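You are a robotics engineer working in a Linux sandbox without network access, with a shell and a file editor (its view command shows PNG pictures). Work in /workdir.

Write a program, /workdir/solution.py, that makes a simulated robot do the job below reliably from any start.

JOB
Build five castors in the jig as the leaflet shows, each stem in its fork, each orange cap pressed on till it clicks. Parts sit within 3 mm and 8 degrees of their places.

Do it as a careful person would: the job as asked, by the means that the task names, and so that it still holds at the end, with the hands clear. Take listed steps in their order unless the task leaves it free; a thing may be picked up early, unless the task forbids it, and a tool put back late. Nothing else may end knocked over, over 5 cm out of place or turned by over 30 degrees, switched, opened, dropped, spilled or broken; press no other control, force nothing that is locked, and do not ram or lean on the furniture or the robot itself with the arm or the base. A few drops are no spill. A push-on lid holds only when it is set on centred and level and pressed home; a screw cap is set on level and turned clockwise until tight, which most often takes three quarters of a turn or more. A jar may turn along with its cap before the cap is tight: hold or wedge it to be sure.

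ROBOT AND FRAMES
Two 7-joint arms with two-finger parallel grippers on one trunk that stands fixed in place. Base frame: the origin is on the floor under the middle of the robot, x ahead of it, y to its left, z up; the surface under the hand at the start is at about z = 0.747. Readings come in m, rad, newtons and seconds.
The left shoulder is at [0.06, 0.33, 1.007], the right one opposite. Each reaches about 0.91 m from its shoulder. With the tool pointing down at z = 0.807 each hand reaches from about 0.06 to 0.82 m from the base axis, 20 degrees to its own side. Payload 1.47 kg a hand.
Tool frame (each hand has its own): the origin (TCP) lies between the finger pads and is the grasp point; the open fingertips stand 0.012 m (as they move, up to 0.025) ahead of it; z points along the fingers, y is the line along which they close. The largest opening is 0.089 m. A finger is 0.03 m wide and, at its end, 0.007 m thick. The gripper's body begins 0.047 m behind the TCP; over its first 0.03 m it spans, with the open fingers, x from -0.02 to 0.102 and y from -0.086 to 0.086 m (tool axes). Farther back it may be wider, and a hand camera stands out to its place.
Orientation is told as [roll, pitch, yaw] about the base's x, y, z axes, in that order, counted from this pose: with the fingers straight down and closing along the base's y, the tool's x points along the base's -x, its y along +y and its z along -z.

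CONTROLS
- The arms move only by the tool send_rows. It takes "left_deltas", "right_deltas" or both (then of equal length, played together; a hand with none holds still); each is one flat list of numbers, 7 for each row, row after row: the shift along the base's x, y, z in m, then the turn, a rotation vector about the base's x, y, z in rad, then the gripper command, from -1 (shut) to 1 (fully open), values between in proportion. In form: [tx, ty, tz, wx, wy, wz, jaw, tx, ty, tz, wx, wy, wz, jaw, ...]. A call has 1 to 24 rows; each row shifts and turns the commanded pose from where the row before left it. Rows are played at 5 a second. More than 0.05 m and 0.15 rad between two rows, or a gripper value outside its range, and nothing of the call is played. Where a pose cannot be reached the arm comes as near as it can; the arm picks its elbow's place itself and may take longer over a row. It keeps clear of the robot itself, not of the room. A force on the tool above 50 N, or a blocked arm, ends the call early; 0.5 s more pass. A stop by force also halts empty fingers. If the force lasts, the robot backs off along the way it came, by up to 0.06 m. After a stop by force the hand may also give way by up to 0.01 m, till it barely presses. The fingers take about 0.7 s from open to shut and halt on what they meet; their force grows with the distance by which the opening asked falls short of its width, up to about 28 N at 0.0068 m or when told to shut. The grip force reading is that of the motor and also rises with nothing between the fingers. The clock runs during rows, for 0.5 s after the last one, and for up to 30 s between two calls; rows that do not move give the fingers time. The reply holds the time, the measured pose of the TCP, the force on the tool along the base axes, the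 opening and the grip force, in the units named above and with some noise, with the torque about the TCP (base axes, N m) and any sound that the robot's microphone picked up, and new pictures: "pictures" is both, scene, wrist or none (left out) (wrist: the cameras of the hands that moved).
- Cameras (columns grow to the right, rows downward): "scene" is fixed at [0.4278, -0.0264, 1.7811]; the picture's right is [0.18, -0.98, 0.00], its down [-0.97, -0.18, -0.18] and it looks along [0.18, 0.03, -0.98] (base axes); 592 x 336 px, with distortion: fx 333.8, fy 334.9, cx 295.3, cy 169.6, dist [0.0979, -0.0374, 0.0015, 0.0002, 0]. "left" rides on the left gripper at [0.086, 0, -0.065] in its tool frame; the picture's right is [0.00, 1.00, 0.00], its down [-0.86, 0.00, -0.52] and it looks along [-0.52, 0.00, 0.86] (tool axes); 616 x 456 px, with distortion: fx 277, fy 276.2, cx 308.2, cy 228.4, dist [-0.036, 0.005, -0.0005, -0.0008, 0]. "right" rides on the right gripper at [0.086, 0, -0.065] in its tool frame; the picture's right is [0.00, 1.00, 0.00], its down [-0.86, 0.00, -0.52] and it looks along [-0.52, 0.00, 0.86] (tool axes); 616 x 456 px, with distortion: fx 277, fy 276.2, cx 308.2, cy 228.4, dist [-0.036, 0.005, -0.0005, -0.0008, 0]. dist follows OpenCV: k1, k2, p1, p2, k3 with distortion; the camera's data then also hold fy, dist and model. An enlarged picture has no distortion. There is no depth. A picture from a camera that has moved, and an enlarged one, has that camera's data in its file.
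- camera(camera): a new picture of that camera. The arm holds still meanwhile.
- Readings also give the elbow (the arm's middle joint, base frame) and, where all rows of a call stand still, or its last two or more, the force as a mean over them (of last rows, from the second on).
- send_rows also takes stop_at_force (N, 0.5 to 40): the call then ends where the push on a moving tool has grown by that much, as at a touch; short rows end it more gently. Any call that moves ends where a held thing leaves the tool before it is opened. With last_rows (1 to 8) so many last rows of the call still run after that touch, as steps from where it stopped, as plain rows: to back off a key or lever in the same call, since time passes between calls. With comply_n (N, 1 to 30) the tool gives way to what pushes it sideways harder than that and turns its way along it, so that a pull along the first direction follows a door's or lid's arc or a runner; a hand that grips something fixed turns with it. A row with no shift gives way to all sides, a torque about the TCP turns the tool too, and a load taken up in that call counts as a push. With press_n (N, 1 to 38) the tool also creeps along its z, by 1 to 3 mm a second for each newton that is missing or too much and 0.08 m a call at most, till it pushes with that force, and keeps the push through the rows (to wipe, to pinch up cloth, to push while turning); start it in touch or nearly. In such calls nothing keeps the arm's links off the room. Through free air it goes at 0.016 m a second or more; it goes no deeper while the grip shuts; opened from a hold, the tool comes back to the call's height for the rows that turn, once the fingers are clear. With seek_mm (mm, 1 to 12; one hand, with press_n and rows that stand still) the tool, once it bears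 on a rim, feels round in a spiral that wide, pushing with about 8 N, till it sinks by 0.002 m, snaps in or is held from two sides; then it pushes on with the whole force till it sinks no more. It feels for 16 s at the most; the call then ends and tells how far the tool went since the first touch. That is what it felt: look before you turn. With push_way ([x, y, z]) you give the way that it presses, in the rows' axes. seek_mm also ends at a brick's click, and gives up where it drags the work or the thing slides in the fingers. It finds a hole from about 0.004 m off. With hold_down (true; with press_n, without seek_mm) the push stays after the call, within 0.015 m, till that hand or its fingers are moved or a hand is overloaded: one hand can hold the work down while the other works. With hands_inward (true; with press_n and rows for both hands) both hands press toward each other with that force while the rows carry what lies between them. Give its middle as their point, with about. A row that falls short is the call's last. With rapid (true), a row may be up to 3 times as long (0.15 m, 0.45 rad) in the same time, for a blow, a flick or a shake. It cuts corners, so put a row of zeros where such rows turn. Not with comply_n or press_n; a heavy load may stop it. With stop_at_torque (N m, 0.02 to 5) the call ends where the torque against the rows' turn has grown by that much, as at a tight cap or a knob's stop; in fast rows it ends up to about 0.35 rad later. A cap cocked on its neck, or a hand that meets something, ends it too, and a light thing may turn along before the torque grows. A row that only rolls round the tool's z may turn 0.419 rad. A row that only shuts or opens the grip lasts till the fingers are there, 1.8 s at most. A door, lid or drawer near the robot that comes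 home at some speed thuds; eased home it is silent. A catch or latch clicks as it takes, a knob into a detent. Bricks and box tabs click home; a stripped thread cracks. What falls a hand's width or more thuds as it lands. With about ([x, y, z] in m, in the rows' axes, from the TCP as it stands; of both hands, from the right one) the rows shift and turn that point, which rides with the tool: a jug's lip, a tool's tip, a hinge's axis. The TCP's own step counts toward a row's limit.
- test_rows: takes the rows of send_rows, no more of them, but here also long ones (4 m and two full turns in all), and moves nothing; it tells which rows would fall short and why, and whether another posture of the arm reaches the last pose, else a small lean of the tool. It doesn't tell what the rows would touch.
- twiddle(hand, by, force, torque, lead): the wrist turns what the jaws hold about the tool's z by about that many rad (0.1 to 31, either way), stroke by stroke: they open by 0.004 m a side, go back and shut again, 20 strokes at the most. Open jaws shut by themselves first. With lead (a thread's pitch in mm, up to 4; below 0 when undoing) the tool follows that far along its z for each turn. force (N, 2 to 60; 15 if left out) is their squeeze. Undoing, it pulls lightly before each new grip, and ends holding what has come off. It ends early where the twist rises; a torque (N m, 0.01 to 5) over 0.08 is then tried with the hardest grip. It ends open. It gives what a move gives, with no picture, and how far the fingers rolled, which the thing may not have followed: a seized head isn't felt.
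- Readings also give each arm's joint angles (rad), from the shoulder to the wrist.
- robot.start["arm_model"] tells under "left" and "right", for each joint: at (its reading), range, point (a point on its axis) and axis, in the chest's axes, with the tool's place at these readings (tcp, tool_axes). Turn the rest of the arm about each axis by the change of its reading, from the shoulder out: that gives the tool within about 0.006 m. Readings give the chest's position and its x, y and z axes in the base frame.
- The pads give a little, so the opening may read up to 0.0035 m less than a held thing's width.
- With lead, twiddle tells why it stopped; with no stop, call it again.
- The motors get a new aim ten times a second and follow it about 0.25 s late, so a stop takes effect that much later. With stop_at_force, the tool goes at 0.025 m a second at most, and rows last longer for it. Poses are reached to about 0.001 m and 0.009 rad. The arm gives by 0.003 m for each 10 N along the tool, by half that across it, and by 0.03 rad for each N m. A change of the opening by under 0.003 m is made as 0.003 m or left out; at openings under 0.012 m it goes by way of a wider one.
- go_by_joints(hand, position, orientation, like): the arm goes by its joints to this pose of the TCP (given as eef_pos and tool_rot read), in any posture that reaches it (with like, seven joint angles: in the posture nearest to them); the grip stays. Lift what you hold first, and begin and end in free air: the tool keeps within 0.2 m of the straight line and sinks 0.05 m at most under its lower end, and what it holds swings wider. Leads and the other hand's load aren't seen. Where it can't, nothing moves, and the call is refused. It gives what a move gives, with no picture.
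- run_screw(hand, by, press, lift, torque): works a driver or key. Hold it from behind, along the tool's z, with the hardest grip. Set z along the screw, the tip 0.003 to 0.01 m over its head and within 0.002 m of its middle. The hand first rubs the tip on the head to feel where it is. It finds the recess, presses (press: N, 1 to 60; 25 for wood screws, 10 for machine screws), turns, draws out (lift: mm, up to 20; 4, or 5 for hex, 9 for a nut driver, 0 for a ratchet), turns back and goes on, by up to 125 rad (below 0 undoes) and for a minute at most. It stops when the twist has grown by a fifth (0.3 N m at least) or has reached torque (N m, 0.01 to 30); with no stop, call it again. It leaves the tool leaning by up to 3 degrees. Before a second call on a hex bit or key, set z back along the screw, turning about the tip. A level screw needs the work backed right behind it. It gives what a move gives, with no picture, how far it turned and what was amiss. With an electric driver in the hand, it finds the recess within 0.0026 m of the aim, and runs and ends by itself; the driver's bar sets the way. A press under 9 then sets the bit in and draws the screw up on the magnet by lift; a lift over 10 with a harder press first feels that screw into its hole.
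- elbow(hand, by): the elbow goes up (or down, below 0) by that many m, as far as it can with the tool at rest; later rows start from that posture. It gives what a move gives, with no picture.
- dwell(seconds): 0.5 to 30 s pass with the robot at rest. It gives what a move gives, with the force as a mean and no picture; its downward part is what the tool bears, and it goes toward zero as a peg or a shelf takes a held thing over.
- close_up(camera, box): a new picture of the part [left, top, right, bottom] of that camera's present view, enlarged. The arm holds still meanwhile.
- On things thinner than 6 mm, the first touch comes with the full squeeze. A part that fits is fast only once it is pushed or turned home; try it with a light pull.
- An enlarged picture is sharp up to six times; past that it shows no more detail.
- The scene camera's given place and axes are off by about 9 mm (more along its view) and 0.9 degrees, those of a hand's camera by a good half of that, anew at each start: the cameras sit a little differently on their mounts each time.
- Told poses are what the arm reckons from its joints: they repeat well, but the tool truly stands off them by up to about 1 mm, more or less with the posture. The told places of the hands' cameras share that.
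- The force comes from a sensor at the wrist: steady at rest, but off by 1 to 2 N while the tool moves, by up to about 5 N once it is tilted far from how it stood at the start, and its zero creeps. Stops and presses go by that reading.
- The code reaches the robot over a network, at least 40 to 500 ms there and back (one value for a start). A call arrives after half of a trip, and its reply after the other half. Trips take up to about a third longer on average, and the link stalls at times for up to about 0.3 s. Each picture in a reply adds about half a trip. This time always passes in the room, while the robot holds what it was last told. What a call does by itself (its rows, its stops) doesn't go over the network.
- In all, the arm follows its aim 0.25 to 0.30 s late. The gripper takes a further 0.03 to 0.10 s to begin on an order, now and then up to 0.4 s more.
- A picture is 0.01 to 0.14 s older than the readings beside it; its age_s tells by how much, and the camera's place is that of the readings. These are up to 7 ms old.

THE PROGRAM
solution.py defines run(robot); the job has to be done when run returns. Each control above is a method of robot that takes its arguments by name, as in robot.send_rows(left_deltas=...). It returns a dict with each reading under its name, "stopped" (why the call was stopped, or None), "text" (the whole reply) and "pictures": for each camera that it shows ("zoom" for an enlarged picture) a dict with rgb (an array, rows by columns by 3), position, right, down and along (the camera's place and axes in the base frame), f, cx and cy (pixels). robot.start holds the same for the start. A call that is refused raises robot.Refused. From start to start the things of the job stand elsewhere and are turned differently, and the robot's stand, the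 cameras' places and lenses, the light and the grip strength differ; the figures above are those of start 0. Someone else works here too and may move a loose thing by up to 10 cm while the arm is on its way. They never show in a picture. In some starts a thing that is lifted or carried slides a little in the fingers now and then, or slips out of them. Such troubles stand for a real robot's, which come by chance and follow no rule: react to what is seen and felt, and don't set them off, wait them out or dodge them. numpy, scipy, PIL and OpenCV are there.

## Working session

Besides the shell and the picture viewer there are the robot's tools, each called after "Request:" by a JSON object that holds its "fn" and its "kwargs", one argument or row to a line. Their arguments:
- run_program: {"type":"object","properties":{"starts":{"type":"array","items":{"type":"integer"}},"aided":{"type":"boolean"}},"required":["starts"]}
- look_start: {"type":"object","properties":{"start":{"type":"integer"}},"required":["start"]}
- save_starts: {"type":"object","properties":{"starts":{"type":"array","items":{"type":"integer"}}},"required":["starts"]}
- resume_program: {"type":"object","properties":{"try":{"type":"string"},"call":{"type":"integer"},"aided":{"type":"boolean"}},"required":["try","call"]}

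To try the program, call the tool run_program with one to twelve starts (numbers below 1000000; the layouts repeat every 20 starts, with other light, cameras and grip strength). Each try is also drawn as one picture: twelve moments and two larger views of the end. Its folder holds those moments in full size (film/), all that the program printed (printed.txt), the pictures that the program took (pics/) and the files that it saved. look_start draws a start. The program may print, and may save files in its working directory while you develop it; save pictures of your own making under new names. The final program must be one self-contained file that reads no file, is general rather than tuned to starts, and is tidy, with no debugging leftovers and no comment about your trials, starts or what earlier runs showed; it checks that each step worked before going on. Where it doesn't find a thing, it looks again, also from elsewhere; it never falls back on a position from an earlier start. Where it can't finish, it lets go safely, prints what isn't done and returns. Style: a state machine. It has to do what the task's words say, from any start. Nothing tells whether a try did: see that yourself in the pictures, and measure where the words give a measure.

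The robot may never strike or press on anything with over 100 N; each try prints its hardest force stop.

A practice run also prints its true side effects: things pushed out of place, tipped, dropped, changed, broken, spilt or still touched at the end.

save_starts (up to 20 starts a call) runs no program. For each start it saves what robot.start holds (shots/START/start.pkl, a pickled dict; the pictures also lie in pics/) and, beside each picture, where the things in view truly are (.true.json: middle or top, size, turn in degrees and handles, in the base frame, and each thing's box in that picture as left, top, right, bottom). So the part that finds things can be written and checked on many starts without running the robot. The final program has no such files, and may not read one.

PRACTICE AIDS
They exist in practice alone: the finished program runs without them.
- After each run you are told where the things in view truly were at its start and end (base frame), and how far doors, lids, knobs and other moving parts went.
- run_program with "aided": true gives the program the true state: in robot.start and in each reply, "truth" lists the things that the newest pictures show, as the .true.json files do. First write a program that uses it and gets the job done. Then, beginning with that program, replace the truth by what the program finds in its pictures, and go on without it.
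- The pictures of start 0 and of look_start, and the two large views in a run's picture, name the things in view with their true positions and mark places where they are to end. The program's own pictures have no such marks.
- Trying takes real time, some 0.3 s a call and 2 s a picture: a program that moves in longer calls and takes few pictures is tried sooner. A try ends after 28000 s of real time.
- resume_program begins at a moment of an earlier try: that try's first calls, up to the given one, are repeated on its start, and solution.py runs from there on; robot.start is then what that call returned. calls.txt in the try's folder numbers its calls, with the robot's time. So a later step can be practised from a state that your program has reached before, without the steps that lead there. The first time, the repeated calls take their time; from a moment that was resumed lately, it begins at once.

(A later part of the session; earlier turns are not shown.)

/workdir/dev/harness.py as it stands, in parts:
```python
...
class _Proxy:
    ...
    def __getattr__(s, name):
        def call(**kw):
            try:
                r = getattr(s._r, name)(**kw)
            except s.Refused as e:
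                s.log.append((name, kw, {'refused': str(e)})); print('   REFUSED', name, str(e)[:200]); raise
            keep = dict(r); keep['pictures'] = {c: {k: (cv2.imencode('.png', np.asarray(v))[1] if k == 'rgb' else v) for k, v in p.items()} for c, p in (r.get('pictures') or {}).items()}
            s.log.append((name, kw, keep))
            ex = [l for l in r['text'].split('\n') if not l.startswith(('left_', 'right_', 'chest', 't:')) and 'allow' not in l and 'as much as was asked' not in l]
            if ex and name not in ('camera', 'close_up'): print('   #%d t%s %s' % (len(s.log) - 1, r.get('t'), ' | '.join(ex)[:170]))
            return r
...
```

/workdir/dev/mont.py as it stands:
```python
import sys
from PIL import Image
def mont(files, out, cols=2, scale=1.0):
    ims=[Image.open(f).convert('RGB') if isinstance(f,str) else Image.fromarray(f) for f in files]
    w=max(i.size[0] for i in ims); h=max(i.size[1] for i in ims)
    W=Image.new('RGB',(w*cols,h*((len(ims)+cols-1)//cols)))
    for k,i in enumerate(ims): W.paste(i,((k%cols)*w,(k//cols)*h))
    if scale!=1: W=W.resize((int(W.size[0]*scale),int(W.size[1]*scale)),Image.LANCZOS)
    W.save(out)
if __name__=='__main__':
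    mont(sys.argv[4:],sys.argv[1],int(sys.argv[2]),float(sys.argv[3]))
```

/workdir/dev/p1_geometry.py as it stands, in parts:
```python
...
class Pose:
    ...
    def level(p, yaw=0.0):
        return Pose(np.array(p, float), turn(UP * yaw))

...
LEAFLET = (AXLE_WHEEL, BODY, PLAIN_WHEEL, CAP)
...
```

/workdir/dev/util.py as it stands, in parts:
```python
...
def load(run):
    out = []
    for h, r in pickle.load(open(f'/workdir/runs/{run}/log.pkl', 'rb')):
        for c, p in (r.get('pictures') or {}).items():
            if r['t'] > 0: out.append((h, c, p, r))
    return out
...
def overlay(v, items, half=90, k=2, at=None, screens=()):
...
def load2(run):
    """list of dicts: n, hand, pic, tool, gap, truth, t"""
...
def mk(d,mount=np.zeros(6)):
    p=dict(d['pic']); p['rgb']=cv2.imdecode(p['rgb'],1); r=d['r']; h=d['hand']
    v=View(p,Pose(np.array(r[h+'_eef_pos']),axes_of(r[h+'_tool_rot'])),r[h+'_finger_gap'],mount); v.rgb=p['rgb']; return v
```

Request:
{"fn": "run_program", "kwargs": {
  "starts": [21,22,23],
  "aided": true
}}

```text
start 21: the program ran to its end; ended at 877 s after 435 calls; force stops 0; side effects: none; picture: runs/008_start21/film.png
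truly, at the start (base frame, m): axle wheel middle [0.489, 0.158, 0.777], turned -90.0 degrees; castor body middle [0.496, -0.218, 0.767], turned -180.0 degrees; plain wheel middle [0.491, 0.234, 0.756], turned -86.0 degrees; axle wheel middle [0.566, 0.164, 0.777], turned -82.0 degrees; castor body middle [0.576, -0.218, 0.767], turned -180.0 degrees; plain wheel middle [0.564, 0.251, 0.756], turned -89.0 degrees; axle wheel middle [0.64, 0.175, 0.777], turned -85.0 degrees; castor body middle [0.656, -0.218, 0.767], turned -180.0 degrees; plain wheel middle [0.663, 0.25, 0.756], turned -92.0 degrees; axle wheel middle [0.739, 0.164, 0.777], turned -91.0 degrees; castor body middle [0.736, -0.218, 0.767], turned -180.0 degrees; plain wheel middle [0.745, 0.249, 0.756], turned -82.0 degrees; axle wheel middle [0.813, 0.164, 0.777], turned -85.0 degrees; castor body middle [0.816, -0.218, 0.767], turned -180.0 degrees; plain wheel middle [0.815, 0.243, 0.756], turned -90.0 degrees; axle cap middle [0.513, -0.292, 0.753], turned -92.0 degrees
truly, at the end (base frame, m): axle wheel middle [0.506, -0.105, 0.781], turned -113.0 degrees; castor body middle [0.63, -0.06, 0.777], turned -90.0 degrees; plain wheel middle [0.505, -0.105, 0.794], turned -78.0 degrees; axle wheel middle [0.61, -0.062, 0.781], turned -98.0 degrees; castor body middle [0.526, -0.103, 0.777], turned -90.0 degrees; plain wheel middle [0.61, -0.061, 0.794], turned -73.0 degrees; axle wheel middle [0.505, -0.019, 0.781], turned -111.0 degrees; castor body middle [0.525, -0.018, 0.777], turned -90.0 degrees; plain wheel middle [0.505, -0.02, 0.794], turned -92.0 degrees; axle wheel middle [0.61, 0.022, 0.781], turned -108.0 degrees; castor body middle [0.526, 0.067, 0.777], turned -90.0 degrees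; plain wheel middle [0.505, 0.065, 0.794], turned -75.0 degrees; axle wheel middle [0.505, 0.065, 0.781], turned -91.0 degrees; castor body middle [0.63, 0.023, 0.777], turned -90.0 degrees; plain wheel middle [0.61, 0.022, 0.794], turned -81.0 degrees; axle cap middle [0.505, 0.065, 0.808], turned -51.0 degrees
0 sh1.9 v0.88
axle wheel: stopped 10.9 mm short
axle wheel: stopped 10.5 mm short
axle wheel: stopped 11.5 mm short
axle wheel: stopped 10.9 mm short
axle wheel: stopped 11.0 mm short
axle wheel: stopped 10.4 mm short
axle wheel: stopped 11.9 mm short
#74 a4 y0.3 l0.00 sl[ 5.2  0.5 -7.6] ring[-0.3  0. ] 1.00 sh11.9 v0.37
axle wheel: stopped 12.0 mm short
axle wheel: stopped 12.4 mm short
axle wheel: stopped 11.1 mm short
axle wheel: stopped 10.5 mm short
axle wheel: stopped 10.4 mm short
axle wheel: stopped 10.1 mm short
axle wheel: stopped 10.4 mm short
#106 a2 y0.1 l0.28 sl[ 3.8  0.7 -7.6] ring[-0.2 -0.3] 1.00 sh10.4 v0.92
#140 b2 y0.7 l0.00 sl[ 0.3 -0.   0.1] ring[ 0.2 -0. ] 1.00 sh0.1 v0.69
body: stopped 34.1 mm short
body: stopped 31.3 mm short
body: stopped 44.3 mm short
#154 b4 y0.5 l0.28 sl[-0.  -0.5 -2.8] ring[ 0.4 -0.1] 0.69 sh2.2 v0.60
search #177 cccccppppp
search #181 cccccppppp
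search #183 cccccppppp
search #187 bcccccppppp
#189 b1 y0.6 l0.00 sl[-0.  0.  0.] ring[-0.1 -0.1] 1.00 sh0.0 v0.71
search #203 cccccppppp
search #207 cccccppppp
search #209 cccccppppp
search #213 cccccppppp
search #215 cccccppppp
search #219 cccccppppp
search #221 cccccppppp
search #225 cccccppppp
search #227 bbcccccppppp
#229 b3 y0.6 l0.00 sl[ 0.3  0.6 -1.2] ring[ 0.1 -0.1] 1.00 sh-0.0 v0.71
#243 b0 y0.6 l0.00 sl[ 0.3 -0.2  0.5] ring[ 0.1 -0.1] 1.00 sh-0.1 v0.70
#259 p0 y0.3 l0.00 sl[0.2 0.2 0.1] ring[0.1 0.3] 1.00 sh-0.3 v0.90
#272 p3 y0.3 l0.00 sl[ 0.2 -0.4 -1.1] ring[0.1 0.1] 1.00 sh-0.3 v0.98
#285 p1 y0.4 l0.00 sl[ 0.2  0.  -1.2] ring[ 0.1 -0.1] 1.00 sh0.1 v0.91
plain wheel: it is not between the fingers
plain wheel: stopped 22.7 mm short
#303 p4 y0.4 l0.22 sl[-0.4  0.3  0.5] ring[-0.1  0.3] 1.00 sh0.2 v0.83
search #319 cccccp
#321 p2 y0.3 l0.00 sl[ 0.4 -0.2 -1.7] ring[0.1 0. ] 1.00 sh2.2 v0.97
   #344 t704.3 heard: snap
#336 c2 y0.6 l0.00 sl[-1.  -0.5  2.1] ring[-0.1  0.3] 1.00 sh2.0 F20 True v0.65
#350 c4 y0.6 l0.00 sl[0.  0.  1.8] ring[-0.1 -0.2] 1.00 sh0.7 F38 False v0.70
cap: the hand did not get there
cap: stopped 5.2 mm short
   #379 t773.1 heard: snap
#367 c1 y0.6 l0.08 sl[ 1.3 -0.2  0.8] ring[-0.1  0.1] 1.00 sh1.6 F20 True v0.71
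cap: stopped 9.2 mm short
#384 c3 y0.6 l0.22 sl[ 0.8 -0.5 -2.1] ring[-0.3 -0.1] 1.00 sh3.5 F38 False v0.65
search #403 c
cap: stopped 7.1 mm short
cap: stopped 5.8 mm short
cap: stopped 7.3 mm short
cap: stopped 7.4 mm short
cap: stopped 7.2 mm short
#405 c0 y0.6 l0.00 sl[ 3.  -0.4 -0.8] ring[-0.1 -0.3] 1.00 sh3.7 F38 False v0.75

start 22: the program ran to its end; ended at 596 s after 290 calls; force stops 0; side effects: none; picture: runs/008_start22/film.png
truly, at the start (base frame, m): axle wheel middle [0.492, 0.17, 0.777], turned -87.0 degrees; castor body middle [0.496, -0.218, 0.767], turned -180.0 degrees; plain wheel middle [0.506, 0.252, 0.756], turned -97.0 degrees; axle wheel middle [0.564, 0.152, 0.777], turned -90.0 degrees; castor body middle [0.576, -0.218, 0.767], turned -180.0 degrees; plain wheel middle [0.583, 0.237, 0.756], turned -108.0 degrees; axle wheel middle [0.643, 0.16, 0.777], turned -78.0 degrees; castor body middle [0.656, -0.218, 0.767], turned -180.0 degrees; plain wheel middle [0.655, 0.243, 0.756], turned -90.0 degrees; axle wheel middle [0.739, 0.17, 0.777], turned -96.0 degrees; castor body middle [0.736, -0.218, 0.767], turned -180.0 degrees; plain wheel middle [0.725, 0.242, 0.756], turned -93.0 degrees; axle wheel middle [0.815, 0.163, 0.777], turned -90.0 degrees; castor body middle [0.816, -0.218, 0.767], turned -180.0 degrees; plain wheel middle [0.823, 0.252, 0.756], turned -90.0 degrees; axle cap middle [0.521, -0.304, 0.753], turned -97.0 degrees
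truly, at the end (base frame, m): axle wheel middle [0.505, -0.105, 0.781], turned -111.0 degrees; castor body middle [0.63, -0.061, 0.777], turned -89.0 degrees; plain wheel middle [0.506, 0.252, 0.756], turned -97.0 degrees; axle wheel middle [0.61, -0.063, 0.781], turned -105.0 degrees; castor body middle [0.576, -0.218, 0.767], turned -180.0 degrees; plain wheel middle [0.583, 0.237, 0.756], turned -108.0 degrees; axle wheel middle [0.505, -0.019, 0.781], turned -101.0 degrees; castor body middle [0.526, -0.018, 0.777], turned -90.0 degrees; plain wheel middle [0.655, 0.243, 0.756], turned -90.0 degrees; axle wheel middle [0.61, 0.023, 0.781], turned -106.0 degrees; castor body middle [0.526, 0.067, 0.777], turned -90.0 degrees; plain wheel middle [0.725, 0.242, 0.756], turned -93.0 degrees; axle wheel middle [0.505, 0.066, 0.781], turned -108.0 degrees; castor body middle [0.631, 0.025, 0.777], turned -90.0 degrees; plain wheel middle [0.823, 0.252, 0.756], turned -90.0 degrees; axle cap middle [0.521, -0.304, 0.753], turned -97.0 degrees
jig ('r', [546.2, -18.9, 752.4]) ('l', [546.3, -20.9, 751.9]) aaaaabbcccccppppp
#35 a0 y0.1 l0.00 sl[2.2 0.3 1.9] ring[-0.1  0.1] 1.00 sh1.2 v0.89
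#48 a3 y0.1 l0.00 sl[-0.2 -0.   0.5] ring[-0.2 -0.2] 1.00 sh1.6 v0.85
#61 a1 y0.3 l0.00 sl[0.2 0.2 0.5] ring[-0.1 -0. ] 1.00 sh0.3 v0.90
axle wheel: stopped 5.2 mm short
axle wheel: stopped 4.6 mm short
axle wheel: stopped 5.0 mm short
axle wheel: stopped 4.4 mm short
axle wheel: stopped 4.3 mm short
axle wheel: stopped 3.6 mm short
axle wheel: stopped 5.4 mm short
#74 a4 y0.3 l0.00 sl[ 3.1  0.9 -1.4] ring[ 0.2 -0.1] 1.00 sh5.4 v0.84
axle wheel: stopped 11.5 mm short
axle wheel: stopped 11.3 mm short
axle wheel: stopped 11.7 mm short
axle wheel: stopped 11.4 mm short
axle wheel: stopped 11.7 mm short
axle wheel: stopped 11.1 mm short
axle wheel: stopped 11.7 mm short
#106 a2 y0.1 l0.28 sl[ 5.8  0.8 -8.4] ring[ 0.3 -0.2] 1.00 sh11.7 v0.31
body: stopped 30.7 mm short
#140 b2 y0.6 l0.00 sl[ 0.2 -0.4 -0.3] ring[0.1 0.2] 0.72 sh-0.0 v0.70
#157 b4 y0.6 l0.28 sl[-1.2 -0.5 -0.7] ring[-0.2  0.2] 1.00 sh-0.1 v0.53
search #171 cccccppppp
search #175 cccccppppp
search #177 cccccppppp
search #181 bcccccppppp
#183 b1 y0.6 l0.00 sl[ 0.4 -0.5  0.1] ring[0.2 0.1] 1.00 sh0.0 v0.68
search #197 cccccppppp
search #201 cccccppppp
search #203 cccccppppp
search #207 cccccppppp
search #209 cccccppppp
search #213 cccccppppp
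search #215 cccccppppp
search #219 cccccppppp
search #221 bcccccppppp
body: stopped 38.8 mm short
body: stopped 38.9 mm short
body: stopped 38.9 mm short
body: stopped 38.9 mm short
body: stopped 38.6 mm short
body: stopped 38.9 mm short
#223 b3 y0.8 l0.00 sl[-5.  -0.4  2. ] ring[0. 0.] 1.00 sh-1.5 v0.63
search #255 cccccppppp
search #259 cccccppppp
search #261 cccccppppp
search #265 cccccppppp
search #267 cccccppppp
search #271 cccccppppp
search #273 cccccppppp
search #277 cccccppppp
search #279 cccccppppp
search #283 cccccppppp
search #285 cccccppppp
search #289 cccccppppp
search #289 cccccppppp
Not done: castor 1 lacks its body, plain wheel, cap
Not done: castor 2 lacks its plain wheel, cap
Not done: castor 3 lacks its plain wheel, cap
Not done: castor 4 lacks its plain wheel, cap
Not done: castor 5 lacks its plain wheel, cap

start 23: the program ran to its end; ended at 882 s after 515 calls; force stops 0; side effects: none; picture: runs/008_start23/film.png
truly, at the start (base frame, m): axle wheel middle [0.505, 0.162, 0.777], turned -97.0 degrees; castor body middle [0.496, -0.218, 0.767], turned -180.0 degrees; plain wheel middle [0.491, 0.245, 0.756], turned -83.0 degrees; axle wheel middle [0.584, 0.172, 0.777], turned -97.0 degrees; castor body middle [0.576, -0.218, 0.767], turned -180.0 degrees; plain wheel middle [0.579, 0.248, 0.756], turned -89.0 degrees; axle wheel middle [0.666, 0.166, 0.777], turned -82.0 degrees; castor body middle [0.656, -0.218, 0.767], turned -180.0 degrees; plain wheel middle [0.665, 0.246, 0.756], turned -92.0 degrees; axle wheel middle [0.74, 0.155, 0.777], turned -94.0 degrees; castor body middle [0.736, -0.218, 0.767], turned -180.0 degrees; plain wheel middle [0.737, 0.238, 0.756], turned -81.0 degrees; axle wheel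 middle [0.811, 0.173, 0.777], turned -92.0 degrees; castor body middle [0.816, -0.218, 0.767], turned -180.0 degrees; plain wheel middle [0.818, 0.252, 0.756], turned -95.0 degrees; axle cap middle [0.54, -0.303, 0.753], turned -89.0 degrees
truly, at the end (base frame, m): axle wheel middle [0.506, -0.105, 0.781], turned -137.0 degrees; castor body middle [0.631, -0.061, 0.777], turned -89.0 degrees; plain wheel middle [0.506, -0.105, 0.794], turned -68.0 degrees; axle wheel middle [0.611, -0.062, 0.781], turned -90.0 degrees; castor body middle [0.526, -0.103, 0.777], turned -91.0 degrees; plain wheel middle [0.611, -0.062, 0.794], turned -81.0 degrees; axle wheel middle [0.506, 0.065, 0.781], turned -142.0 degrees; castor body middle [0.526, -0.018, 0.777], turned -90.0 degrees; plain wheel middle [0.506, -0.019, 0.794], turned -93.0 degrees; axle wheel middle [0.506, -0.02, 0.781], turned -120.0 degrees; castor body middle [0.526, 0.067, 0.777], turned -90.0 degrees; plain wheel middle [0.61, 0.023, 0.794], turned -73.0 degrees; axle wheel middle [0.61, 0.023, 0.781], turned -106.0 degrees; castor body middle [0.631, 0.024, 0.777], turned -90.0 degrees; plain wheel middle [0.505, 0.065, 0.794], turned -79.0 degrees; axle cap middle [0.506, 0.065, 0.808], turned -49.0 degrees
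ar: 7
   #444 t779.0 stops so far: 7
   #445 t782.0 stops so far: 7
   #447 t783.8 stops so far: 7
   #448 t785.5 stops so far: 7
cap: stopped 9.4 mm short
   #449 t786.3 stops so far: 7
   #450 t787.5 stops so far: 7
   #451 t789.2 stops so far: 7
cap: stopped 8.3 mm short
   #452 t790.0 stops so far: 7
   #453 t791.2 stops so far: 7
   #454 t792.8 stops so far: 7
cap: stopped 9.6 mm short
   #455 t793.6 stops so far: 7
   #456 t794.8 stops so far: 7
   #457 t796.4 stops so far: 7
cap: stopped 9.6 mm short
   #458 t797.2 stops so far: 7
   #459 t798.4 stops so far: 7
   #460 t800.0 stops so far: 7
cap: stopped 9.5 mm short
   #461 t800.8 stops so far: 7
   #462 t802.0 stops so far: 7
   #463 t804.1 stops so far: 7
cap: stopped 4.8 mm short
   #464 t805.1 stops so far: 7
   #465 t806.5 stops so far: 7
   #466 t808.3 stops so far: 7
cap: stopped 9.3 mm short
   #467 t809.1 stops so far: 7
   #468 t810.0 stops so far: 7
   #469 t811.5 stops so far: 7
#440 c1 y0.6 l0.00 sl[ 2.7  0.7 -2.6] ring[-0.   0.7] 1.00 sh9.3 v0.26
   #471 t816.0 stops so far: 7
   #473 t820.1 stops so far: 7
   #474 t821.1 stops so far: 7
   #476 t822.6 stops so far: 7
   #477 t825.5 stops so far: 7
   #479 t827.2 stops so far: 7
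   #480 t829.1 stops so far: 7
cap: stopped 8.1 mm short
   #481 t830.0 stops so far: 7
   #482 t831.2 stops so far: 7
   #483 t833.2 stops so far: 7
cap: stopped 6.9 mm short
   #484 t834.0 stops so far: 7
   #485 t835.1 stops so far: 7
   #486 t837.0 stops so far: 7
cap: stopped 8.1 mm short
   #487 t837.8 stops so far: 7
   #488 t839.0 stops so far: 7
   #489 t840.8 stops so far: 7
cap: stopped 8.1 mm short
   #490 t841.6 stops so far: 7
   #491 t842.8 stops so far: 7
   #492 t844.6 stops so far: 7
cap: stopped 8.1 mm short
   #493 t845.4 stops so far: 7
   #494 t846.5 stops so far: 7
   #495 t848.9 stops so far: 7
   #496 t850.7 heard: snap | stops so far: 7
   #497 t852.5 stops so far: 7
   #498 t853.9 stops so far: 7
#472 c3 y0.6 l0.00 sl[ 1.7  0.2 -1.3] ring[-0.2 -0.3] 1.00 sh3.0 F20 True v0.76
   #500 t857.7 stops so far: 7
   #502 t861.8 stops so far: 7
   #503 t862.8 stops so far: 7
   #505 t864.3 stops so far: 7
   #506 t867.7 stops so far: 7
   #508 t869.5 stops so far: 7
   #509 t872.2 stops so far: 7
   #510 t874.0 stops so far: 7
   #511 t875.8 heard: snap | stops so far: 7
   #512 t877.4 stops so far: 7
   #513 t878.7 stops so far: 7
#501 c0 y0.6 l0.22 sl[-0.5 -0.2  3.6] ring[-0.4  0.3] 1.00 sh-0.3 F30 True v0.69
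   #515 t882.3 stops so far: 7
```

```bash
cd /workdir; sed -i "s/and 'as much as was asked' not in l\]/and 'as much as was asked' not in l and 'stops so far' not in l]/" dev/harness.py; grep -v "^   #[0-9]* t[0-9.]* stops so far: [0-9]*$" runs/008_start23/printed.txt | grep -v "^search" | cut -c1-230 | awk '/mm short/{c++; if(c>2)next} !/mm short/{c=0} {print}' | head -70; cat >> dev/util.py <<'E'
def events(run):
    """yield (state, next, note, d) with d the newest picture"""
    L=pickle.load(open(f'/workdir/runs/{run}/log.pkl','rb')); D={d['n']:d for d in load2(run)}; cur=None; out=[]; last=None; truth=None
    for n,(name,kw,r) in enumerate(L):
        cur=D.get(n,cur); truth=r.get('truth') or truth
        if 'left_eef_pos' in r: last=r
        for s,nx,note in r.get('notes',[]): out.append(dict(state=s,next=nx,n=n,d=cur,r=last,truth=truth,**note))
    return out
TN={'axle wheel':'axle wheel','body':'castor body','plain wheel':'plain wheel','cap':'axle cap'}
KN={k.name:k for k in LEAFLET}
def truepose(truth,kind,near):
    ts=[t for t in truth if t['name']==TN[kind]]
    if not ts: return None,None
    def P(t):
        Q=Pose.level(t['centre'],np.radians(t['yaw']+90))
        Q.p=Q({'axle wheel':[0,0,-0.0205],'body':[-0.0205,-0.0015,0]}.get(kind,[0,0,0])); return Q
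    t=min(ts,key=lambda t:np.linalg.norm(P(t).p-near))
    return (P(t),t) if np.linalg.norm(P(t).p-near)<0.03 else (None,None)
E
cat > dev/t4.py <<'E'
from util import *
ims=[]
for run in sys.argv[1:]:
    for e in events(run):
        if (e['state'],e['next']) in (('grip','CARRY'),('carry','INSERT')):
            v=mk(e['d'],e['mount']); k=KN[e['kind']]
            if e['state']=='grip': H=Pose(*e['held']); line='%d %s'%(e['n'],e['kind'][0])
            P=v.tool@H; T,t=truepose(e['truth'],e['kind'],P.p)
            if T: line+=' | %s tilt%d gap%.1f'%(np.round((T.p-P.p)@v.tool.R*1e3,1),t['tilt'],v.gap*1e3)
            if e['state']=='carry': print(line)
E
python3 dev/t4.py 008_start21 008_start23
```

```text
jig ('r', [547.0, -20.5, 752.5]) ('l', [546.7, -19.8, 752.2]) aaaaabcccccppppp
axle wheel: stopped 11.1 mm short
axle wheel: stopped 10.6 mm short
#35 a0 y0.1 l0.00 sl[ 6.1  1.  -7.4] ring[-0.1  0.2] 1.00 sh12.0 v0.38
   #72 t127.6 stopped in row 10 (left hand): the held thing left the tool; the commanded pose is now the measured one
axle wheel: it slipped out of the fingers
axle wheel: stopped 59.2 mm short
   #84 t146.1 stops so far: 1 | stopped in row 10 (left hand): the arm was blocked; the commanded pose is now the measured one
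axle wheel: stopped 53.9 mm short
   #87 t152.1 stops so far: 2 | stopped in row 9 (left hand): the arm was blocked; the commanded pose is now the measured one
axle wheel: stopped 53.0 mm short
   #90 t157.9 stops so far: 3 | stopped in row 9 (left hand): the arm was blocked; the commanded pose is now the measured one
axle wheel: stopped 53.5 mm short
   #93 t163.7 stops so far: 4 | stopped in row 9 (left hand): the arm was blocked; the commanded pose is now the measured one
axle wheel: stopped 53.3 mm short
   #96 t169.8 stops so far: 5 | stopped in row 9 (left hand): the arm was blocked; the commanded pose is now the measured one
axle wheel: stopped 54.2 mm short
   #99 t176.0 stops so far: 6 | stopped in row 9 (left hand): the arm was blocked; the commanded pose is now the measured one
axle wheel: stopped 52.8 mm short
   #102 t181.9 stops so far: 7 | stopped in row 9 (left hand): the arm was blocked; the commanded pose is now the measured one
#75 a3 y0.3 l0.00 sl[ 3.6 -0.3 -1.1] ring[0.1 0.3] 0.87 sh52.8 v0.89
axle wheel: stopped 13.2 mm short
axle wheel: stopped 13.0 mm short
#107 a1 y0.3 l0.00 sl[ 6.5  0.6 -9.7] ring[-0.1 -0.2] 1.00 sh13.7 v0.50
axle wheel: stopped 12.0 mm short
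axle wheel: stopped 11.7 mm short
#139 a4 y0.3 l0.28 sl[ 4.   0.7 -7.6] ring[-0.1  0.3] 1.00 sh11.5 v0.94
#177 a2 y1.3 l0.00 sl[-0.1 -0.1  0.1] ring[0.6 0. ] 1.00 sh-1.3 v0.86
#190 b2 y0.6 l0.00 sl[ 0.1  0.5 -0.3] ring[0.6 0.2] 1.00 sh0.0 v0.70
#206 b4 y0.6 l0.28 sl[-0.8 -0.1 -0.6] ring[ 0.5 -0.3] 1.00 sh-0.1 v0.64
body: stopped 39.1 mm short
body: stopped 38.2 mm short
#232 b1 y0.6 l0.00 sl[-0.8  0.   0.3] ring[0.  0.2] 0.51 sh2.8 v0.67
body: stopped 42.6 mm short
body: stopped 42.3 mm short
#283 b3 y0.6 l0.00 sl[ 1.8 -0.2 -1.2] ring[-0.4 -0.3] 1.00 sh2.6 v0.66
#311 b0 y0.6 l0.00 sl[ 0.3 -0.1  0.1] ring[-0.3  0.2] 0.62 sh-0.4 v0.68
plain wheel: stopped 21.6 mm short
plain wheel: stopped 21.2 mm short
#327 p0 y0.3 l0.00 sl[-0.3 -0.3  0.4] ring[ 0.3 -0.2] 1.00 sh0.0 v0.89
plain wheel: stopped 21.4 mm short
#349 p3 y0.3 l0.00 sl[ 0.1 -0.2 -1.1] ring[0.2 0.4] 1.00 sh-0.0 v0.92
#365 p1 y0.4 l0.00 sl[-0.1  0.  -0.1] ring[0.1 0.3] 1.00 sh0.0 v0.87
#378 p4 y0.4 l0.00 sl[-0.1 -0.1 -0.2] ring[-0.   0.5] 1.00 sh-0.1 v0.97
plain wheel: stopped 21.7 mm short
#391 p2 y0.3 l0.22 sl[-0.7  0.2 -0. ] ring[-0.4 -0.1] 1.00 sh0.0 v0.95
cap: stopped 5.3 mm short
   #421 t740.5 heard: snap | stops so far: 7
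#409 c2 y0.6 l0.00 sl[0.9 0.1 0.2] ring[0.4 0.4] 1.00 sh1.3 F20 True v0.70
   #435 t764.5 heard: snap | stops so far: 7
#426 c4 y0.6 l0.00 sl[ 0.3 -0.5  1.5] ring[ 0.5 -0.3] 1.00 sh1.2 F20 True v0.73
cap: stopped 9.4 mm short
cap: stopped 8.3 mm short
#440 c1 y0.6 l0.00 sl[ 2.7  0.7 -2.6] ring[-0.   0.7] 1.00 sh9.3 v0.26
cap: stopped 8.1 mm short
cap: stopped 6.9 mm short
   #496 t850.7 heard: snap | stops so far: 7
#472 c3 y0.6 l0.00 sl[ 1.7  0.2 -1.3] ring[-0.2 -0.3] 1.00 sh3.0 F20 True v0.76
   #511 t875.8 heard: snap | stops so far: 7
#501 c0 y0.6 l0.22 sl[-0.5 -0.2  3.6] ring[-0.4  0.3] 1.00 sh-0.3 F30 True v0.69
38 a | [0.3 0.2 0.4] tilt0 gap8.0 | [ 0.8 -0.   0.8] tilt0 gap8.0
51 a | [-0.4 -0.1  0.4] tilt0 gap8.0 | [-0.4  0.  -0.1] tilt0 gap8.0
64 a | [-0.1 -0.2  0.4] tilt0 gap8.0 | [-0.4 -0.1  1.1] tilt0 gap8.0
77 a | [-0.3 -0.9  0.4] tilt0 gap7.6 | [-0.4 -0.2  1.6] tilt0 gap7.6
109 a | [-0.3 -0.8  0.5] tilt0 gap8.0 | [0.1 0.3 1.3] tilt0 gap8.0
143 b | [-0.7  1.2  0.8] tilt0 gap51.2 | [-0.7  0.6  0.7] tilt0 gap51.2
157 b | [0.2 1.1 0.8] tilt0 gap51.6 | [-1.2  0.5  0.9] tilt0 gap51.6
192 b | [-0.5  0.9  0.9] tilt1 gap51.6 | [-1.5  0.9  0.7] tilt1 gap51.6
232 b | [-0.9  1.3  0.8] tilt0 gap51.6 | [-1.7  0.8  0.6] tilt0 gap51.6
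246 b | [-0.4  1.3  0.9] tilt0 gap51.6 | [-1.2  0.2  1.1] tilt1 gap51.6
262 p | [ 0.3 -0.1  0.9] tilt0 gap49.2 | [-0.  -0.4  0.9] tilt0 gap49.2
275 p | [-0.2  0.1  0.9] tilt0 gap49.6 | [-0.5 -0.8  0.8] tilt0 gap49.6
288 p | [-0.8 -0.4  0.9] tilt0 gap50.0 | [0.2 0.  1.6] tilt0 gap50.0
306 p | [-1.1 -0.9  1.2] tilt0 gap50.0 | [-0.9 -0.5  1.4] tilt0 gap50.0
324 p | [ 0.  -0.6  0.9] tilt0 gap49.6 | [-0.  -0.8  1.1] tilt0 gap49.6
339 c | [-0.4  0.5  1.1] tilt0 gap21.6 | [-0.5  0.3  0.7] tilt0 gap21.6
353 c
370 c
387 c
408 c
38 a | [-0.4  0.3 -0.3] tilt0 gap7.8 | [-0.4  0.1  0. ] tilt0 gap7.8
78 a | [-1.2  0.2 -0.3] tilt0 gap8.1 | [-0.4 -0.1 -0.3] tilt0 gap8.1
110 a | [-0.5 -0.1 -0.3] tilt0 gap8.1 | [-1.  -0.3 -0.4] tilt0 gap8.1
142 a | [-0.7  0.2 -0.1] tilt0 gap7.8 | [-1.1  0.3  0.1] tilt0 gap7.8
180 a | [ 1.6  0.2 -4. ] tilt0 gap8.1 | [ 1.4  0.1 -4.1] tilt0 gap8.1
193 b | [-1.5  1.3  0.5] tilt0 gap51.4 | [-1.5  1.1  0.2] tilt0 gap51.4
209 b | [-0.8  0.9  0.8] tilt0 gap51.4 | [-1.3 -0.4  0.9] tilt1 gap51.4
235 b | [-1.3  0.9  0.5] tilt1 gap51.4 | [-2.7  0.1  0.3] tilt1 gap51.1
286 b | [-1.3  1.3  0.5] tilt0 gap51.4 | [-1.5  0.6 -0.1] tilt0 gap51.4
314 b | [-1.   0.9  0.5] tilt0 gap51.4 | [-1.1  0.   0.4] tilt0 gap51.4
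330 p | [-0.8  0.4  0.2] tilt0 gap49.2 | [-1.1  0.   0.4] tilt0 gap49.2
352 p | [-0.9 -0.3  0.2] tilt0 gap49.6 | [-0.8  0.   0.3] tilt0 gap49.6
368 p | [-1.5  0.   0.2] tilt0 gap50.0 | [-1.   0.1  0.2] tilt0 gap50.0
381 p | [-0.9 -0.4  0.2] tilt0 gap49.6 | [-0.9  0.2  0.4] tilt0 gap49.6
394 p | [-1.4 -0.2  0.5] tilt0 gap50.0 | [-1.4  0.4  0. ] tilt0 gap50.0
412 c | [-1.1  0.6  0.8] tilt0 gap21.5 | [-1.3 -0.3  0.2] tilt0 gap21.5
429 c
443 c
475 c
504 c
```

```bash
cd /workdir; cat > dev/t5.py <<'E'
from util import *
ims=[]
for run,ns in (('008_start21',(77,109,157,306,339,387)),('008_start23',(78,235,443))):
    E=events(run)
    for i,e in enumerate(E):
        if e['state']=='grip' and e['n'] in ns:
            k=KN[e['kind']]; H=Pose(*e['held'])
            for f in (e,E[i+1]):
                v=mk(f['d'],e['mount']); ims.append(overlay(v,[(k.shape,v.tool@H)],half=130,k=1,at=v.tool([0,0,0.025])))
mont(ims,'pics/a.png',6)
L=pickle.load(open('runs/008_start23/log.pkl','rb'))
for n in range(66,86):
    name,kw,r=L[n]
    if 'left_eef_pos' in r: print(n,name,r['t'],r['left_eef_pos'],r['left_finger_gap'],r['left_force'],len(kw.get('left_deltas',[]))//7,r.get('heard'))
    else: print(n,name,[(t['centre'],t['tilt']) for t in r['truth'] if t['name']=='axle wheel'])
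E
python3 dev/t5.py; head -c 600 runs/008_start23/calls.txt | head -3; ls runs/008_start23/pics | sed -n 1,200p | grep png | tr '\n' ' ' | cut -c1-900
```

```text
66 send_rows 119.7 [0.5843, 0.1721, 0.8508] 0.0337 [-0.3, 0.0, 0.1] 11 None
67 camera [([0.508, -0.105, 0.784], 11), ([0.584, 0.172, 0.777], 0), ([0.666, 0.166, 0.777], 0), ([0.74, 0.155, 0.777], 0), ([0.811, 0.173, 0.777], 0)]
68 send_rows 122.7 [0.5835, 0.1723, 0.8009] 0.0337 [0.1, -0.3, 0.5] 11 None
69 send_rows 123.8 [0.5834, 0.1723, 0.801] 0.0078 [0.1, -0.3, 0.5] 1 None
70 camera [([0.508, -0.105, 0.784], 11), ([0.584, 0.172, 0.777], 0), ([0.666, 0.166, 0.777], 0), ([0.74, 0.155, 0.777], 0), ([0.811, 0.173, 0.777], 0)]
71 send_rows 125.3 [0.5838, 0.1718, 0.821] 0.0078 [0.0, -0.3, -0.3] 3 None
72 send_rows 127.6 [0.6091, -0.0628, 0.8779] 0.0 [-0.2, -0.3, -0.2] 10 None
73 send_rows 128.8 [0.6093, -0.0627, 0.8784] 0.034 [-0.2, -0.3, 0.0] 1 None
74 send_rows 131.3 [0.6649, 0.1653, 0.8497] 0.034 [0.2, -0.3, 0.3] 9 None
75 camera [([0.508, -0.105, 0.784], 11), ([0.61, -0.062, 0.781], 0), ([0.666, 0.166, 0.777], 0), ([0.74, 0.155, 0.777], 0), ([0.811, 0.173, 0.777], 0)]
76 send_rows 134.4 [0.6647, 0.1654, 0.8013] 0.034 [0.2, 0.0, 0.4] 11 None
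77 send_rows 135.4 [0.6647, 0.1655, 0.8013] 0.0081 [0.2, -0.3, 0.1] 1 None
78 camera [([0.508, -0.105, 0.784], 11), ([0.61, -0.062, 0.781], 0), ([0.666, 0.166, 0.777], 0), ([0.74, 0.155, 0.777], 0), ([0.811, 0.173, 0.777], 0)]
79 send_rows 136.9 [0.6647, 0.1656, 0.8214] 0.0081 [0.0, 0.0, -0.5] 3 None
80 send_rows 139.5 [0.6094, -0.0629, 0.8783] 0.0081 [0.0, -0.2, -0.3] 10 None
81 camera [([0.508, -0.105, 0.784], 11), ([0.61, -0.062, 0.781], 0), ([0.61, -0.063, 0.854], 0), ([0.74, 0.155, 0.777], 0), ([0.811, 0.173, 0.777], 0)]
82 send_rows 141.7 [0.605, -0.0609, 0.8632] 0.0081 [-0.1, -0.3, 0.2] 16 None
83 send_rows 143.0 [0.6052, -0.0611, 0.8632] 0.0081 [-0.1, -0.4, 0.3] 24 None
84 send_rows 146.1 [0.6168, -0.0654, 0.8543] 0.0078 [-0.1, -0.4, 0.5] 10 None
85 send_rows 147.7 [0.6045, -0.0609, 0.8575] 0.0078 [0.8, 0.0, 1.6] 13 None
1 6.3 s go_by_joints
2 12.5 s go_by_joints
3 12.6 s camera
000_left.png 000_right.png 000_scene.png 005_scene.png 007_right.png 010_right.png 012_right.png 015_right.png 017_right.png 020_right.png 023_right.png 028_left.png 031_left.png 033_left.png 036_left.png 038_left.png 041_left.png 044_left.png 047_left.png 050_left.png 054_left.png 083_left.png 085_left.png 089_left.png 095_left.png 098_left.png 102_left.png 130_left.png 133_left.png 136_left.png 139_left.png 166_left.png 168_left.png 171_left.png 175_left.png 201_left.png 203_left.png 208_right.png 210_right.png 213_right.png 216_right.png 222_right.png 224_right.png 227_right.png 231_right.png 237_right.png 239_right.png 242_right.png 245_right.png 248_right.png 255_right.png 257_right.png 261_left.png 264_left.png 268_right.png 270_right.png 274_right.png 277_right.png 295_right.png 297_right.png 302_left.png 304_left.png 308_right.png 310_right.png 315_left.png 317_left.png 321_right
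```

View /workdir/pics/a.png

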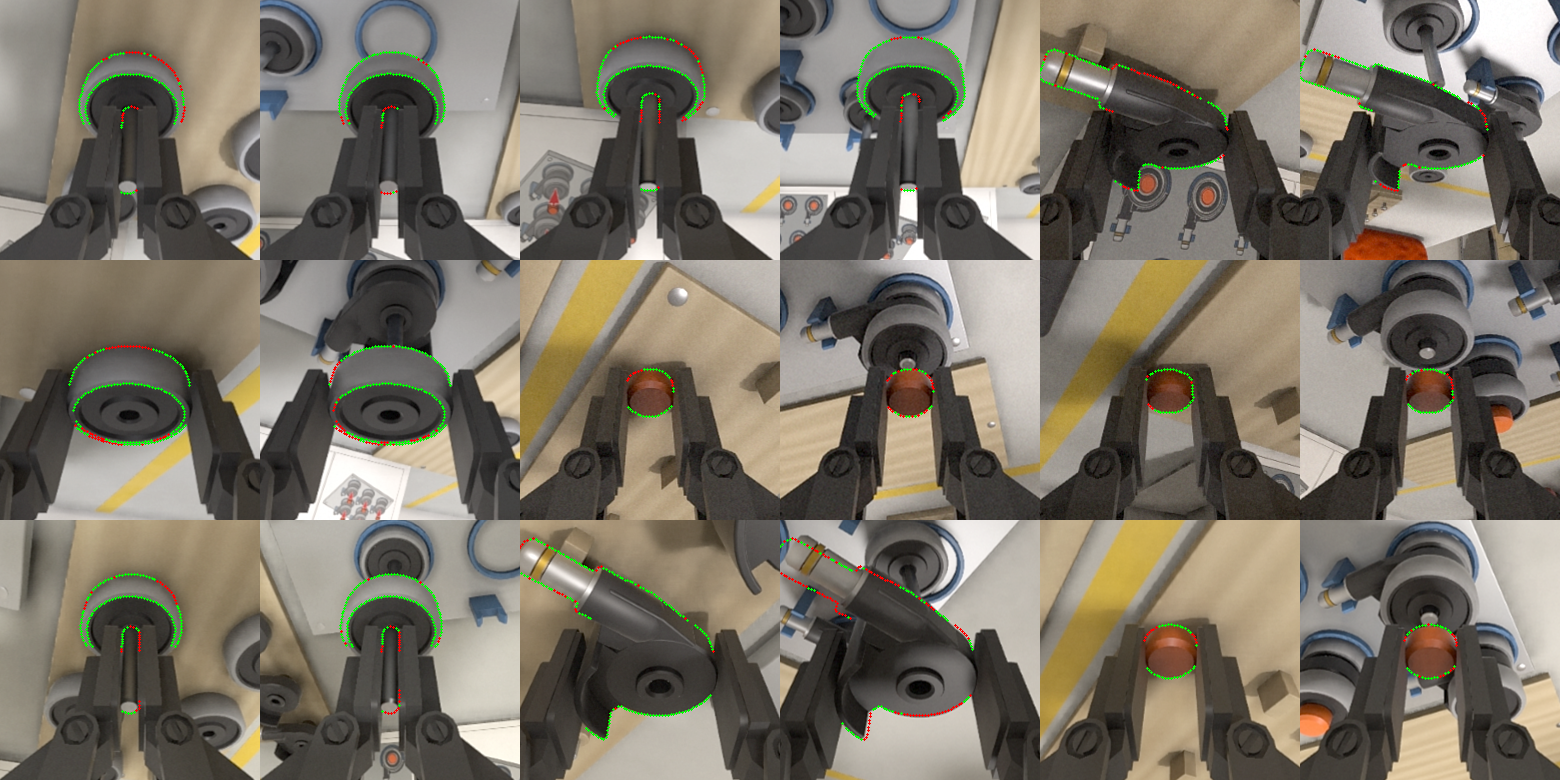

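```bash
cd /workdir; cat > dev/show.py <<'E'
import pickle,sys,numpy as np
L=pickle.load(open(f'/workdir/runs/{sys.argv[1]}/log.pkl','rb')); h=sys.argv[2]
for n in range(int(sys.argv[3]),min(int(sys.argv[4]),len(L))):
    name,kw,r=L[n]
    if h+'_eef_pos' in r and name!='camera': print(n,name[:4],r['t'],r[h+'_eef_pos'],r[h+'_tool_rot'],r[h+'_finger_gap'],r[h+'_force'],r[h+'_torque'],len(kw.get(h+'_deltas',[]))//7,kw.get('press_n',''),r.get('heard',''),(r['stopped'] or '')[10:16],[x[0] for x in r.get('notes',[])] or '')
    else: print(n,name,[(t['centre'],t['yaw'],t['tilt']) for t in r.get('truth',[]) if len(sys.argv)>5 and sys.argv[5] in t['name']],[x[0] for x in r.get('notes',[])] or '')
E
python3 dev/show.py 008_start21 right 340 366;python3 dev/show.py 008_start21 right 389 401;  python3 dev/show.py 008_start23 right 232 239 body | cut -c1-330
```

```text
340 send 696.2 [0.5126, -0.2919, 0.7962] [-0.002, 0.002, 0.562] 0.0216 [-0.1, -0.1, -0.6] [0.01, 0.0, 0.01] 3    
341 send 699.6 [0.5047, 0.0657, 0.8524] [-0.003, -0.004, 1.26] 0.0216 [-0.1, -0.1, -0.4] [0.03, -0.01, 0.01] 13    
342 camera [] ['carry']
343 send 701.8 [0.5045, 0.0654, 0.8435] [0.0, 0.056, 1.258] 0.0216 [-0.1, -0.1, -0.4] [0.03, 0.0, 0.0] 4    
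344 send 704.3 [0.5042, 0.0674, 0.8341] [-0.007, 0.059, 1.258] 0.0216 [-0.1, 0.0, -1.5] [0.02, 0.0, 0.0] 9  snap  row 9 ['insert']
345 send 706.4 [0.5063, 0.0678, 0.83] [-0.014, 0.051, 1.257] 0.0216 [-5.1, -6.2, 20.4] [-0.14, 0.14, -0.02] 6 20   ['press']
346 send 708.2 [0.5063, 0.068, 0.8295] [-0.012, 0.052, 1.257] 0.0356 [-0.1, 0.0, -0.2] [0.0, 0.0, 0.0] 1    
347 send 709.8 [0.5046, 0.0667, 0.8382] [-0.003, 0.051, 1.265] 0.0356 [0.0, 0.1, -0.3] [0.0, 0.01, 0.01] 4    
348 camera [] ['release', 'choose']
349 send 714.8 [0.5751, -0.2892, 0.8509] [-0.003, 0.005, 0.557] 0.0356 [-0.1, 0.0, -0.5] [0.0, 0.0, 0.0] 13    
350 camera [] ['approach']
351 send 719.5 [0.5752, -0.2901, 0.7753] [0.002, -0.002, 0.557] 0.0356 [0.0, -0.2, -0.2] [0.04, 0.0, 0.01] 17    
352 send 720.9 [0.5753, -0.2901, 0.7755] [0.0, -0.002, 0.557] 0.0216 [0.0, -0.1, -0.1] [0.02, 0.0, 0.01] 1    
353 camera [] ['grip']
354 send 723.0 [0.5753, -0.2901, 0.7959] [0.0, -0.002, 0.557] 0.0216 [0.0, 0.0, -0.5] [0.02, 0.0, 0.0] 3    
355 send 726.2 [0.6101, 0.0236, 0.8528] [-0.005, -0.005, 1.119] 0.0216 [-0.2, 0.0, -0.6] [0.0, -0.01, 0.0] 12    
356 camera [] ['carry']
357 send 728.5 [0.6121, 0.0255, 0.8421] [0.009, 0.107, 1.117] 0.0216 [-0.2, 0.2, -0.4] [-0.02, -0.03, 0.0] 5    
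358 send 731.4 [0.6126, 0.0255, 0.832] [-0.003, 0.107, 1.122] 0.0216 [-0.5, -0.1, 0.3] [-0.02, 0.01, 0.0] 9    row 9 ['insert']
359 send 733.4 [0.6135, 0.0264, 0.831] [-0.01, 0.098, 1.122] 0.0216 [-6.2, -4.1, 19.4] [-0.08, 0.18, -0.02] 6 20   
360 send 735.4 [0.6141, 0.0283, 0.8278] [-0.009, 0.091, 1.124] 0.0216 [-10.3, -4.7, 29.8] [-0.05, 0.3, -0.01] 6 30   
361 send 737.7 [0.6149, 0.0287, 0.8279] [-0.01, 0.089, 1.122] 0.0216 [-12.4, -6.8, 37.5] [-0.11, 0.4, -0.03] 6 38   ['press']
362 send 739.9 [0.6153, 0.0286, 0.8289] [-0.01, 0.089, 1.122] 0.0356 [-0.2, 0.0, -0.3] [0.0, -0.01, 0.01] 1    
363 send 741.6 [0.6136, 0.0271, 0.8272] [-0.012, 0.098, 1.122] 0.036 [1.5, 1.7, 4.6] [0.11, -0.04, 0.0] 4    
364 camera [] ['release', 'choose']
365 send 746.4 [0.6977, -0.2951, 0.8464] [0.007, 0.005, 0.557] 0.036 [-0.1, 0.1, -0.2] [0.0, 0.0, 0.01] 12    ['approach', 'choose']
389 send 793.1 [0.6075, -0.0647, 0.8541] [0.005, -0.217, 0.979] 0.022 [0.2, -0.1, -0.1] [0.03, 0.03, 0.01] 12    
390 camera [] ['carry']
391 send 795.4 [0.6064, -0.0663, 0.8393] [-0.006, -0.311, 0.981] 0.022 [0.4, 0.1, 0.1] [0.0, 0.07, 0.02] 5    
392 send 797.3 [0.607, -0.0652, 0.8373] [0.005, -0.309, 0.979] 0.022 [0.1, -0.2, 0.3] [0.03, 0.05, 0.02] 9    row 6 
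393 send 798.3 [0.6072, -0.0653, 0.8394] [0.003, -0.311, 0.979] 0.022 [0.2, -0.3, -0.3] [0.07, 0.03, 0.02] 1    
394 send 799.7 [0.6047, -0.0673, 0.8386] [0.004, -0.302, 0.979] 0.022 [0.2, -0.1, -0.2] [0.03, 0.04, 0.02] 3    
395 send 802.2 [0.6061, -0.0674, 0.8316] [-0.005, -0.311, 0.983] 0.022 [0.3, -0.8, 0.9] [0.02, 0.07, 0.02] 9    row 9 ['insert']
396 send 804.2 [0.6071, -0.0668, 0.8307] [-0.012, -0.321, 0.983] 0.022 [-7.0, -5.0, 19.9] [0.01, 0.23, 0.03] 6 20   
397 send 806.3 [0.6074, -0.0668, 0.8306] [-0.01, -0.321, 0.983] 0.022 [-12.3, -7.3, 30.5] [-0.06, 0.45, 0.04] 6 30   
398 send 808.3 [0.6076, -0.0668, 0.8305] [-0.011, -0.321, 0.984] 0.022 [-16.5, -9.3, 38.3] [-0.11, 0.62, 0.06] 6 38   ['press']
399 send 810.4 [0.6076, -0.0669, 0.8312] [-0.007, -0.318, 0.985] 0.0356 [0.4, 0.0, -0.1] [0.02, 0.06, 0.01] 1    
400 send 812.0 [0.6059, -0.0664, 0.8296] [-0.008, -0.311, 0.985] 0.0356 [1.3, -0.1, 2.4] [0.02, 0.03, 0.01] 4    
232 camera [([0.496, -0.218, 0.767], -180.0, 0), ([0.576, -0.218, 0.767], -180.0, 0), ([0.656, -0.218, 0.767], -180.0, 0), ([0.524, 0.067, 0.777], -90.0, 0), ([0.63, 0.024, 0.777], -91.0, 0)] ['approach']
233 send 399.1 [0.6562, -0.2019, 0.7822] [0.005, 0.0, 0.606] 0.0662 [0.3, -0.4, 0.1] [0.06, 0.05, 0.01] 15    
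234 send 400.6 [0.6561, -0.2019, 0.7823] [0.005, 0.002, 0.604] 0.0514 [0.5, -0.1, 0.3] [0.01, 0.08, 0.01] 1    
235 camera [([0.496, -0.218, 0.767], -180.0, 0), ([0.576, -0.218, 0.767], -180.0, 0), ([0.656, -0.218, 0.767], -180.0, 1), ([0.524, 0.067, 0.777], -90.0, 0), ([0.63, 0.024, 0.777], -91.0, 0)] ['grip']
236 send 402.1 [0.6561, -0.2022, 0.8033] [0.005, 0.002, 0.606] 0.0514 [0.4, 0.2, -0.4] [-0.03, 0.07, 0.0] 3    
237 send 406.1 [0.508, -0.0186, 0.8561] [-0.002, -0.002, 2.166] 0.0511 [0.1, -0.1, -0.2] [0.01, 0.03, 0.0] 17    
238 camera [([0.496, -0.218, 0.767], -180.0, 0), ([0.576, -0.218, 0.767], -180.0, 0), ([0.524, -0.018, 0.841], -93.0, 1), ([0.524, 0.067, 0.777], -90.0, 0), ([0.63, 0.024, 0.777], -91.0, 0)] ['carry']
```

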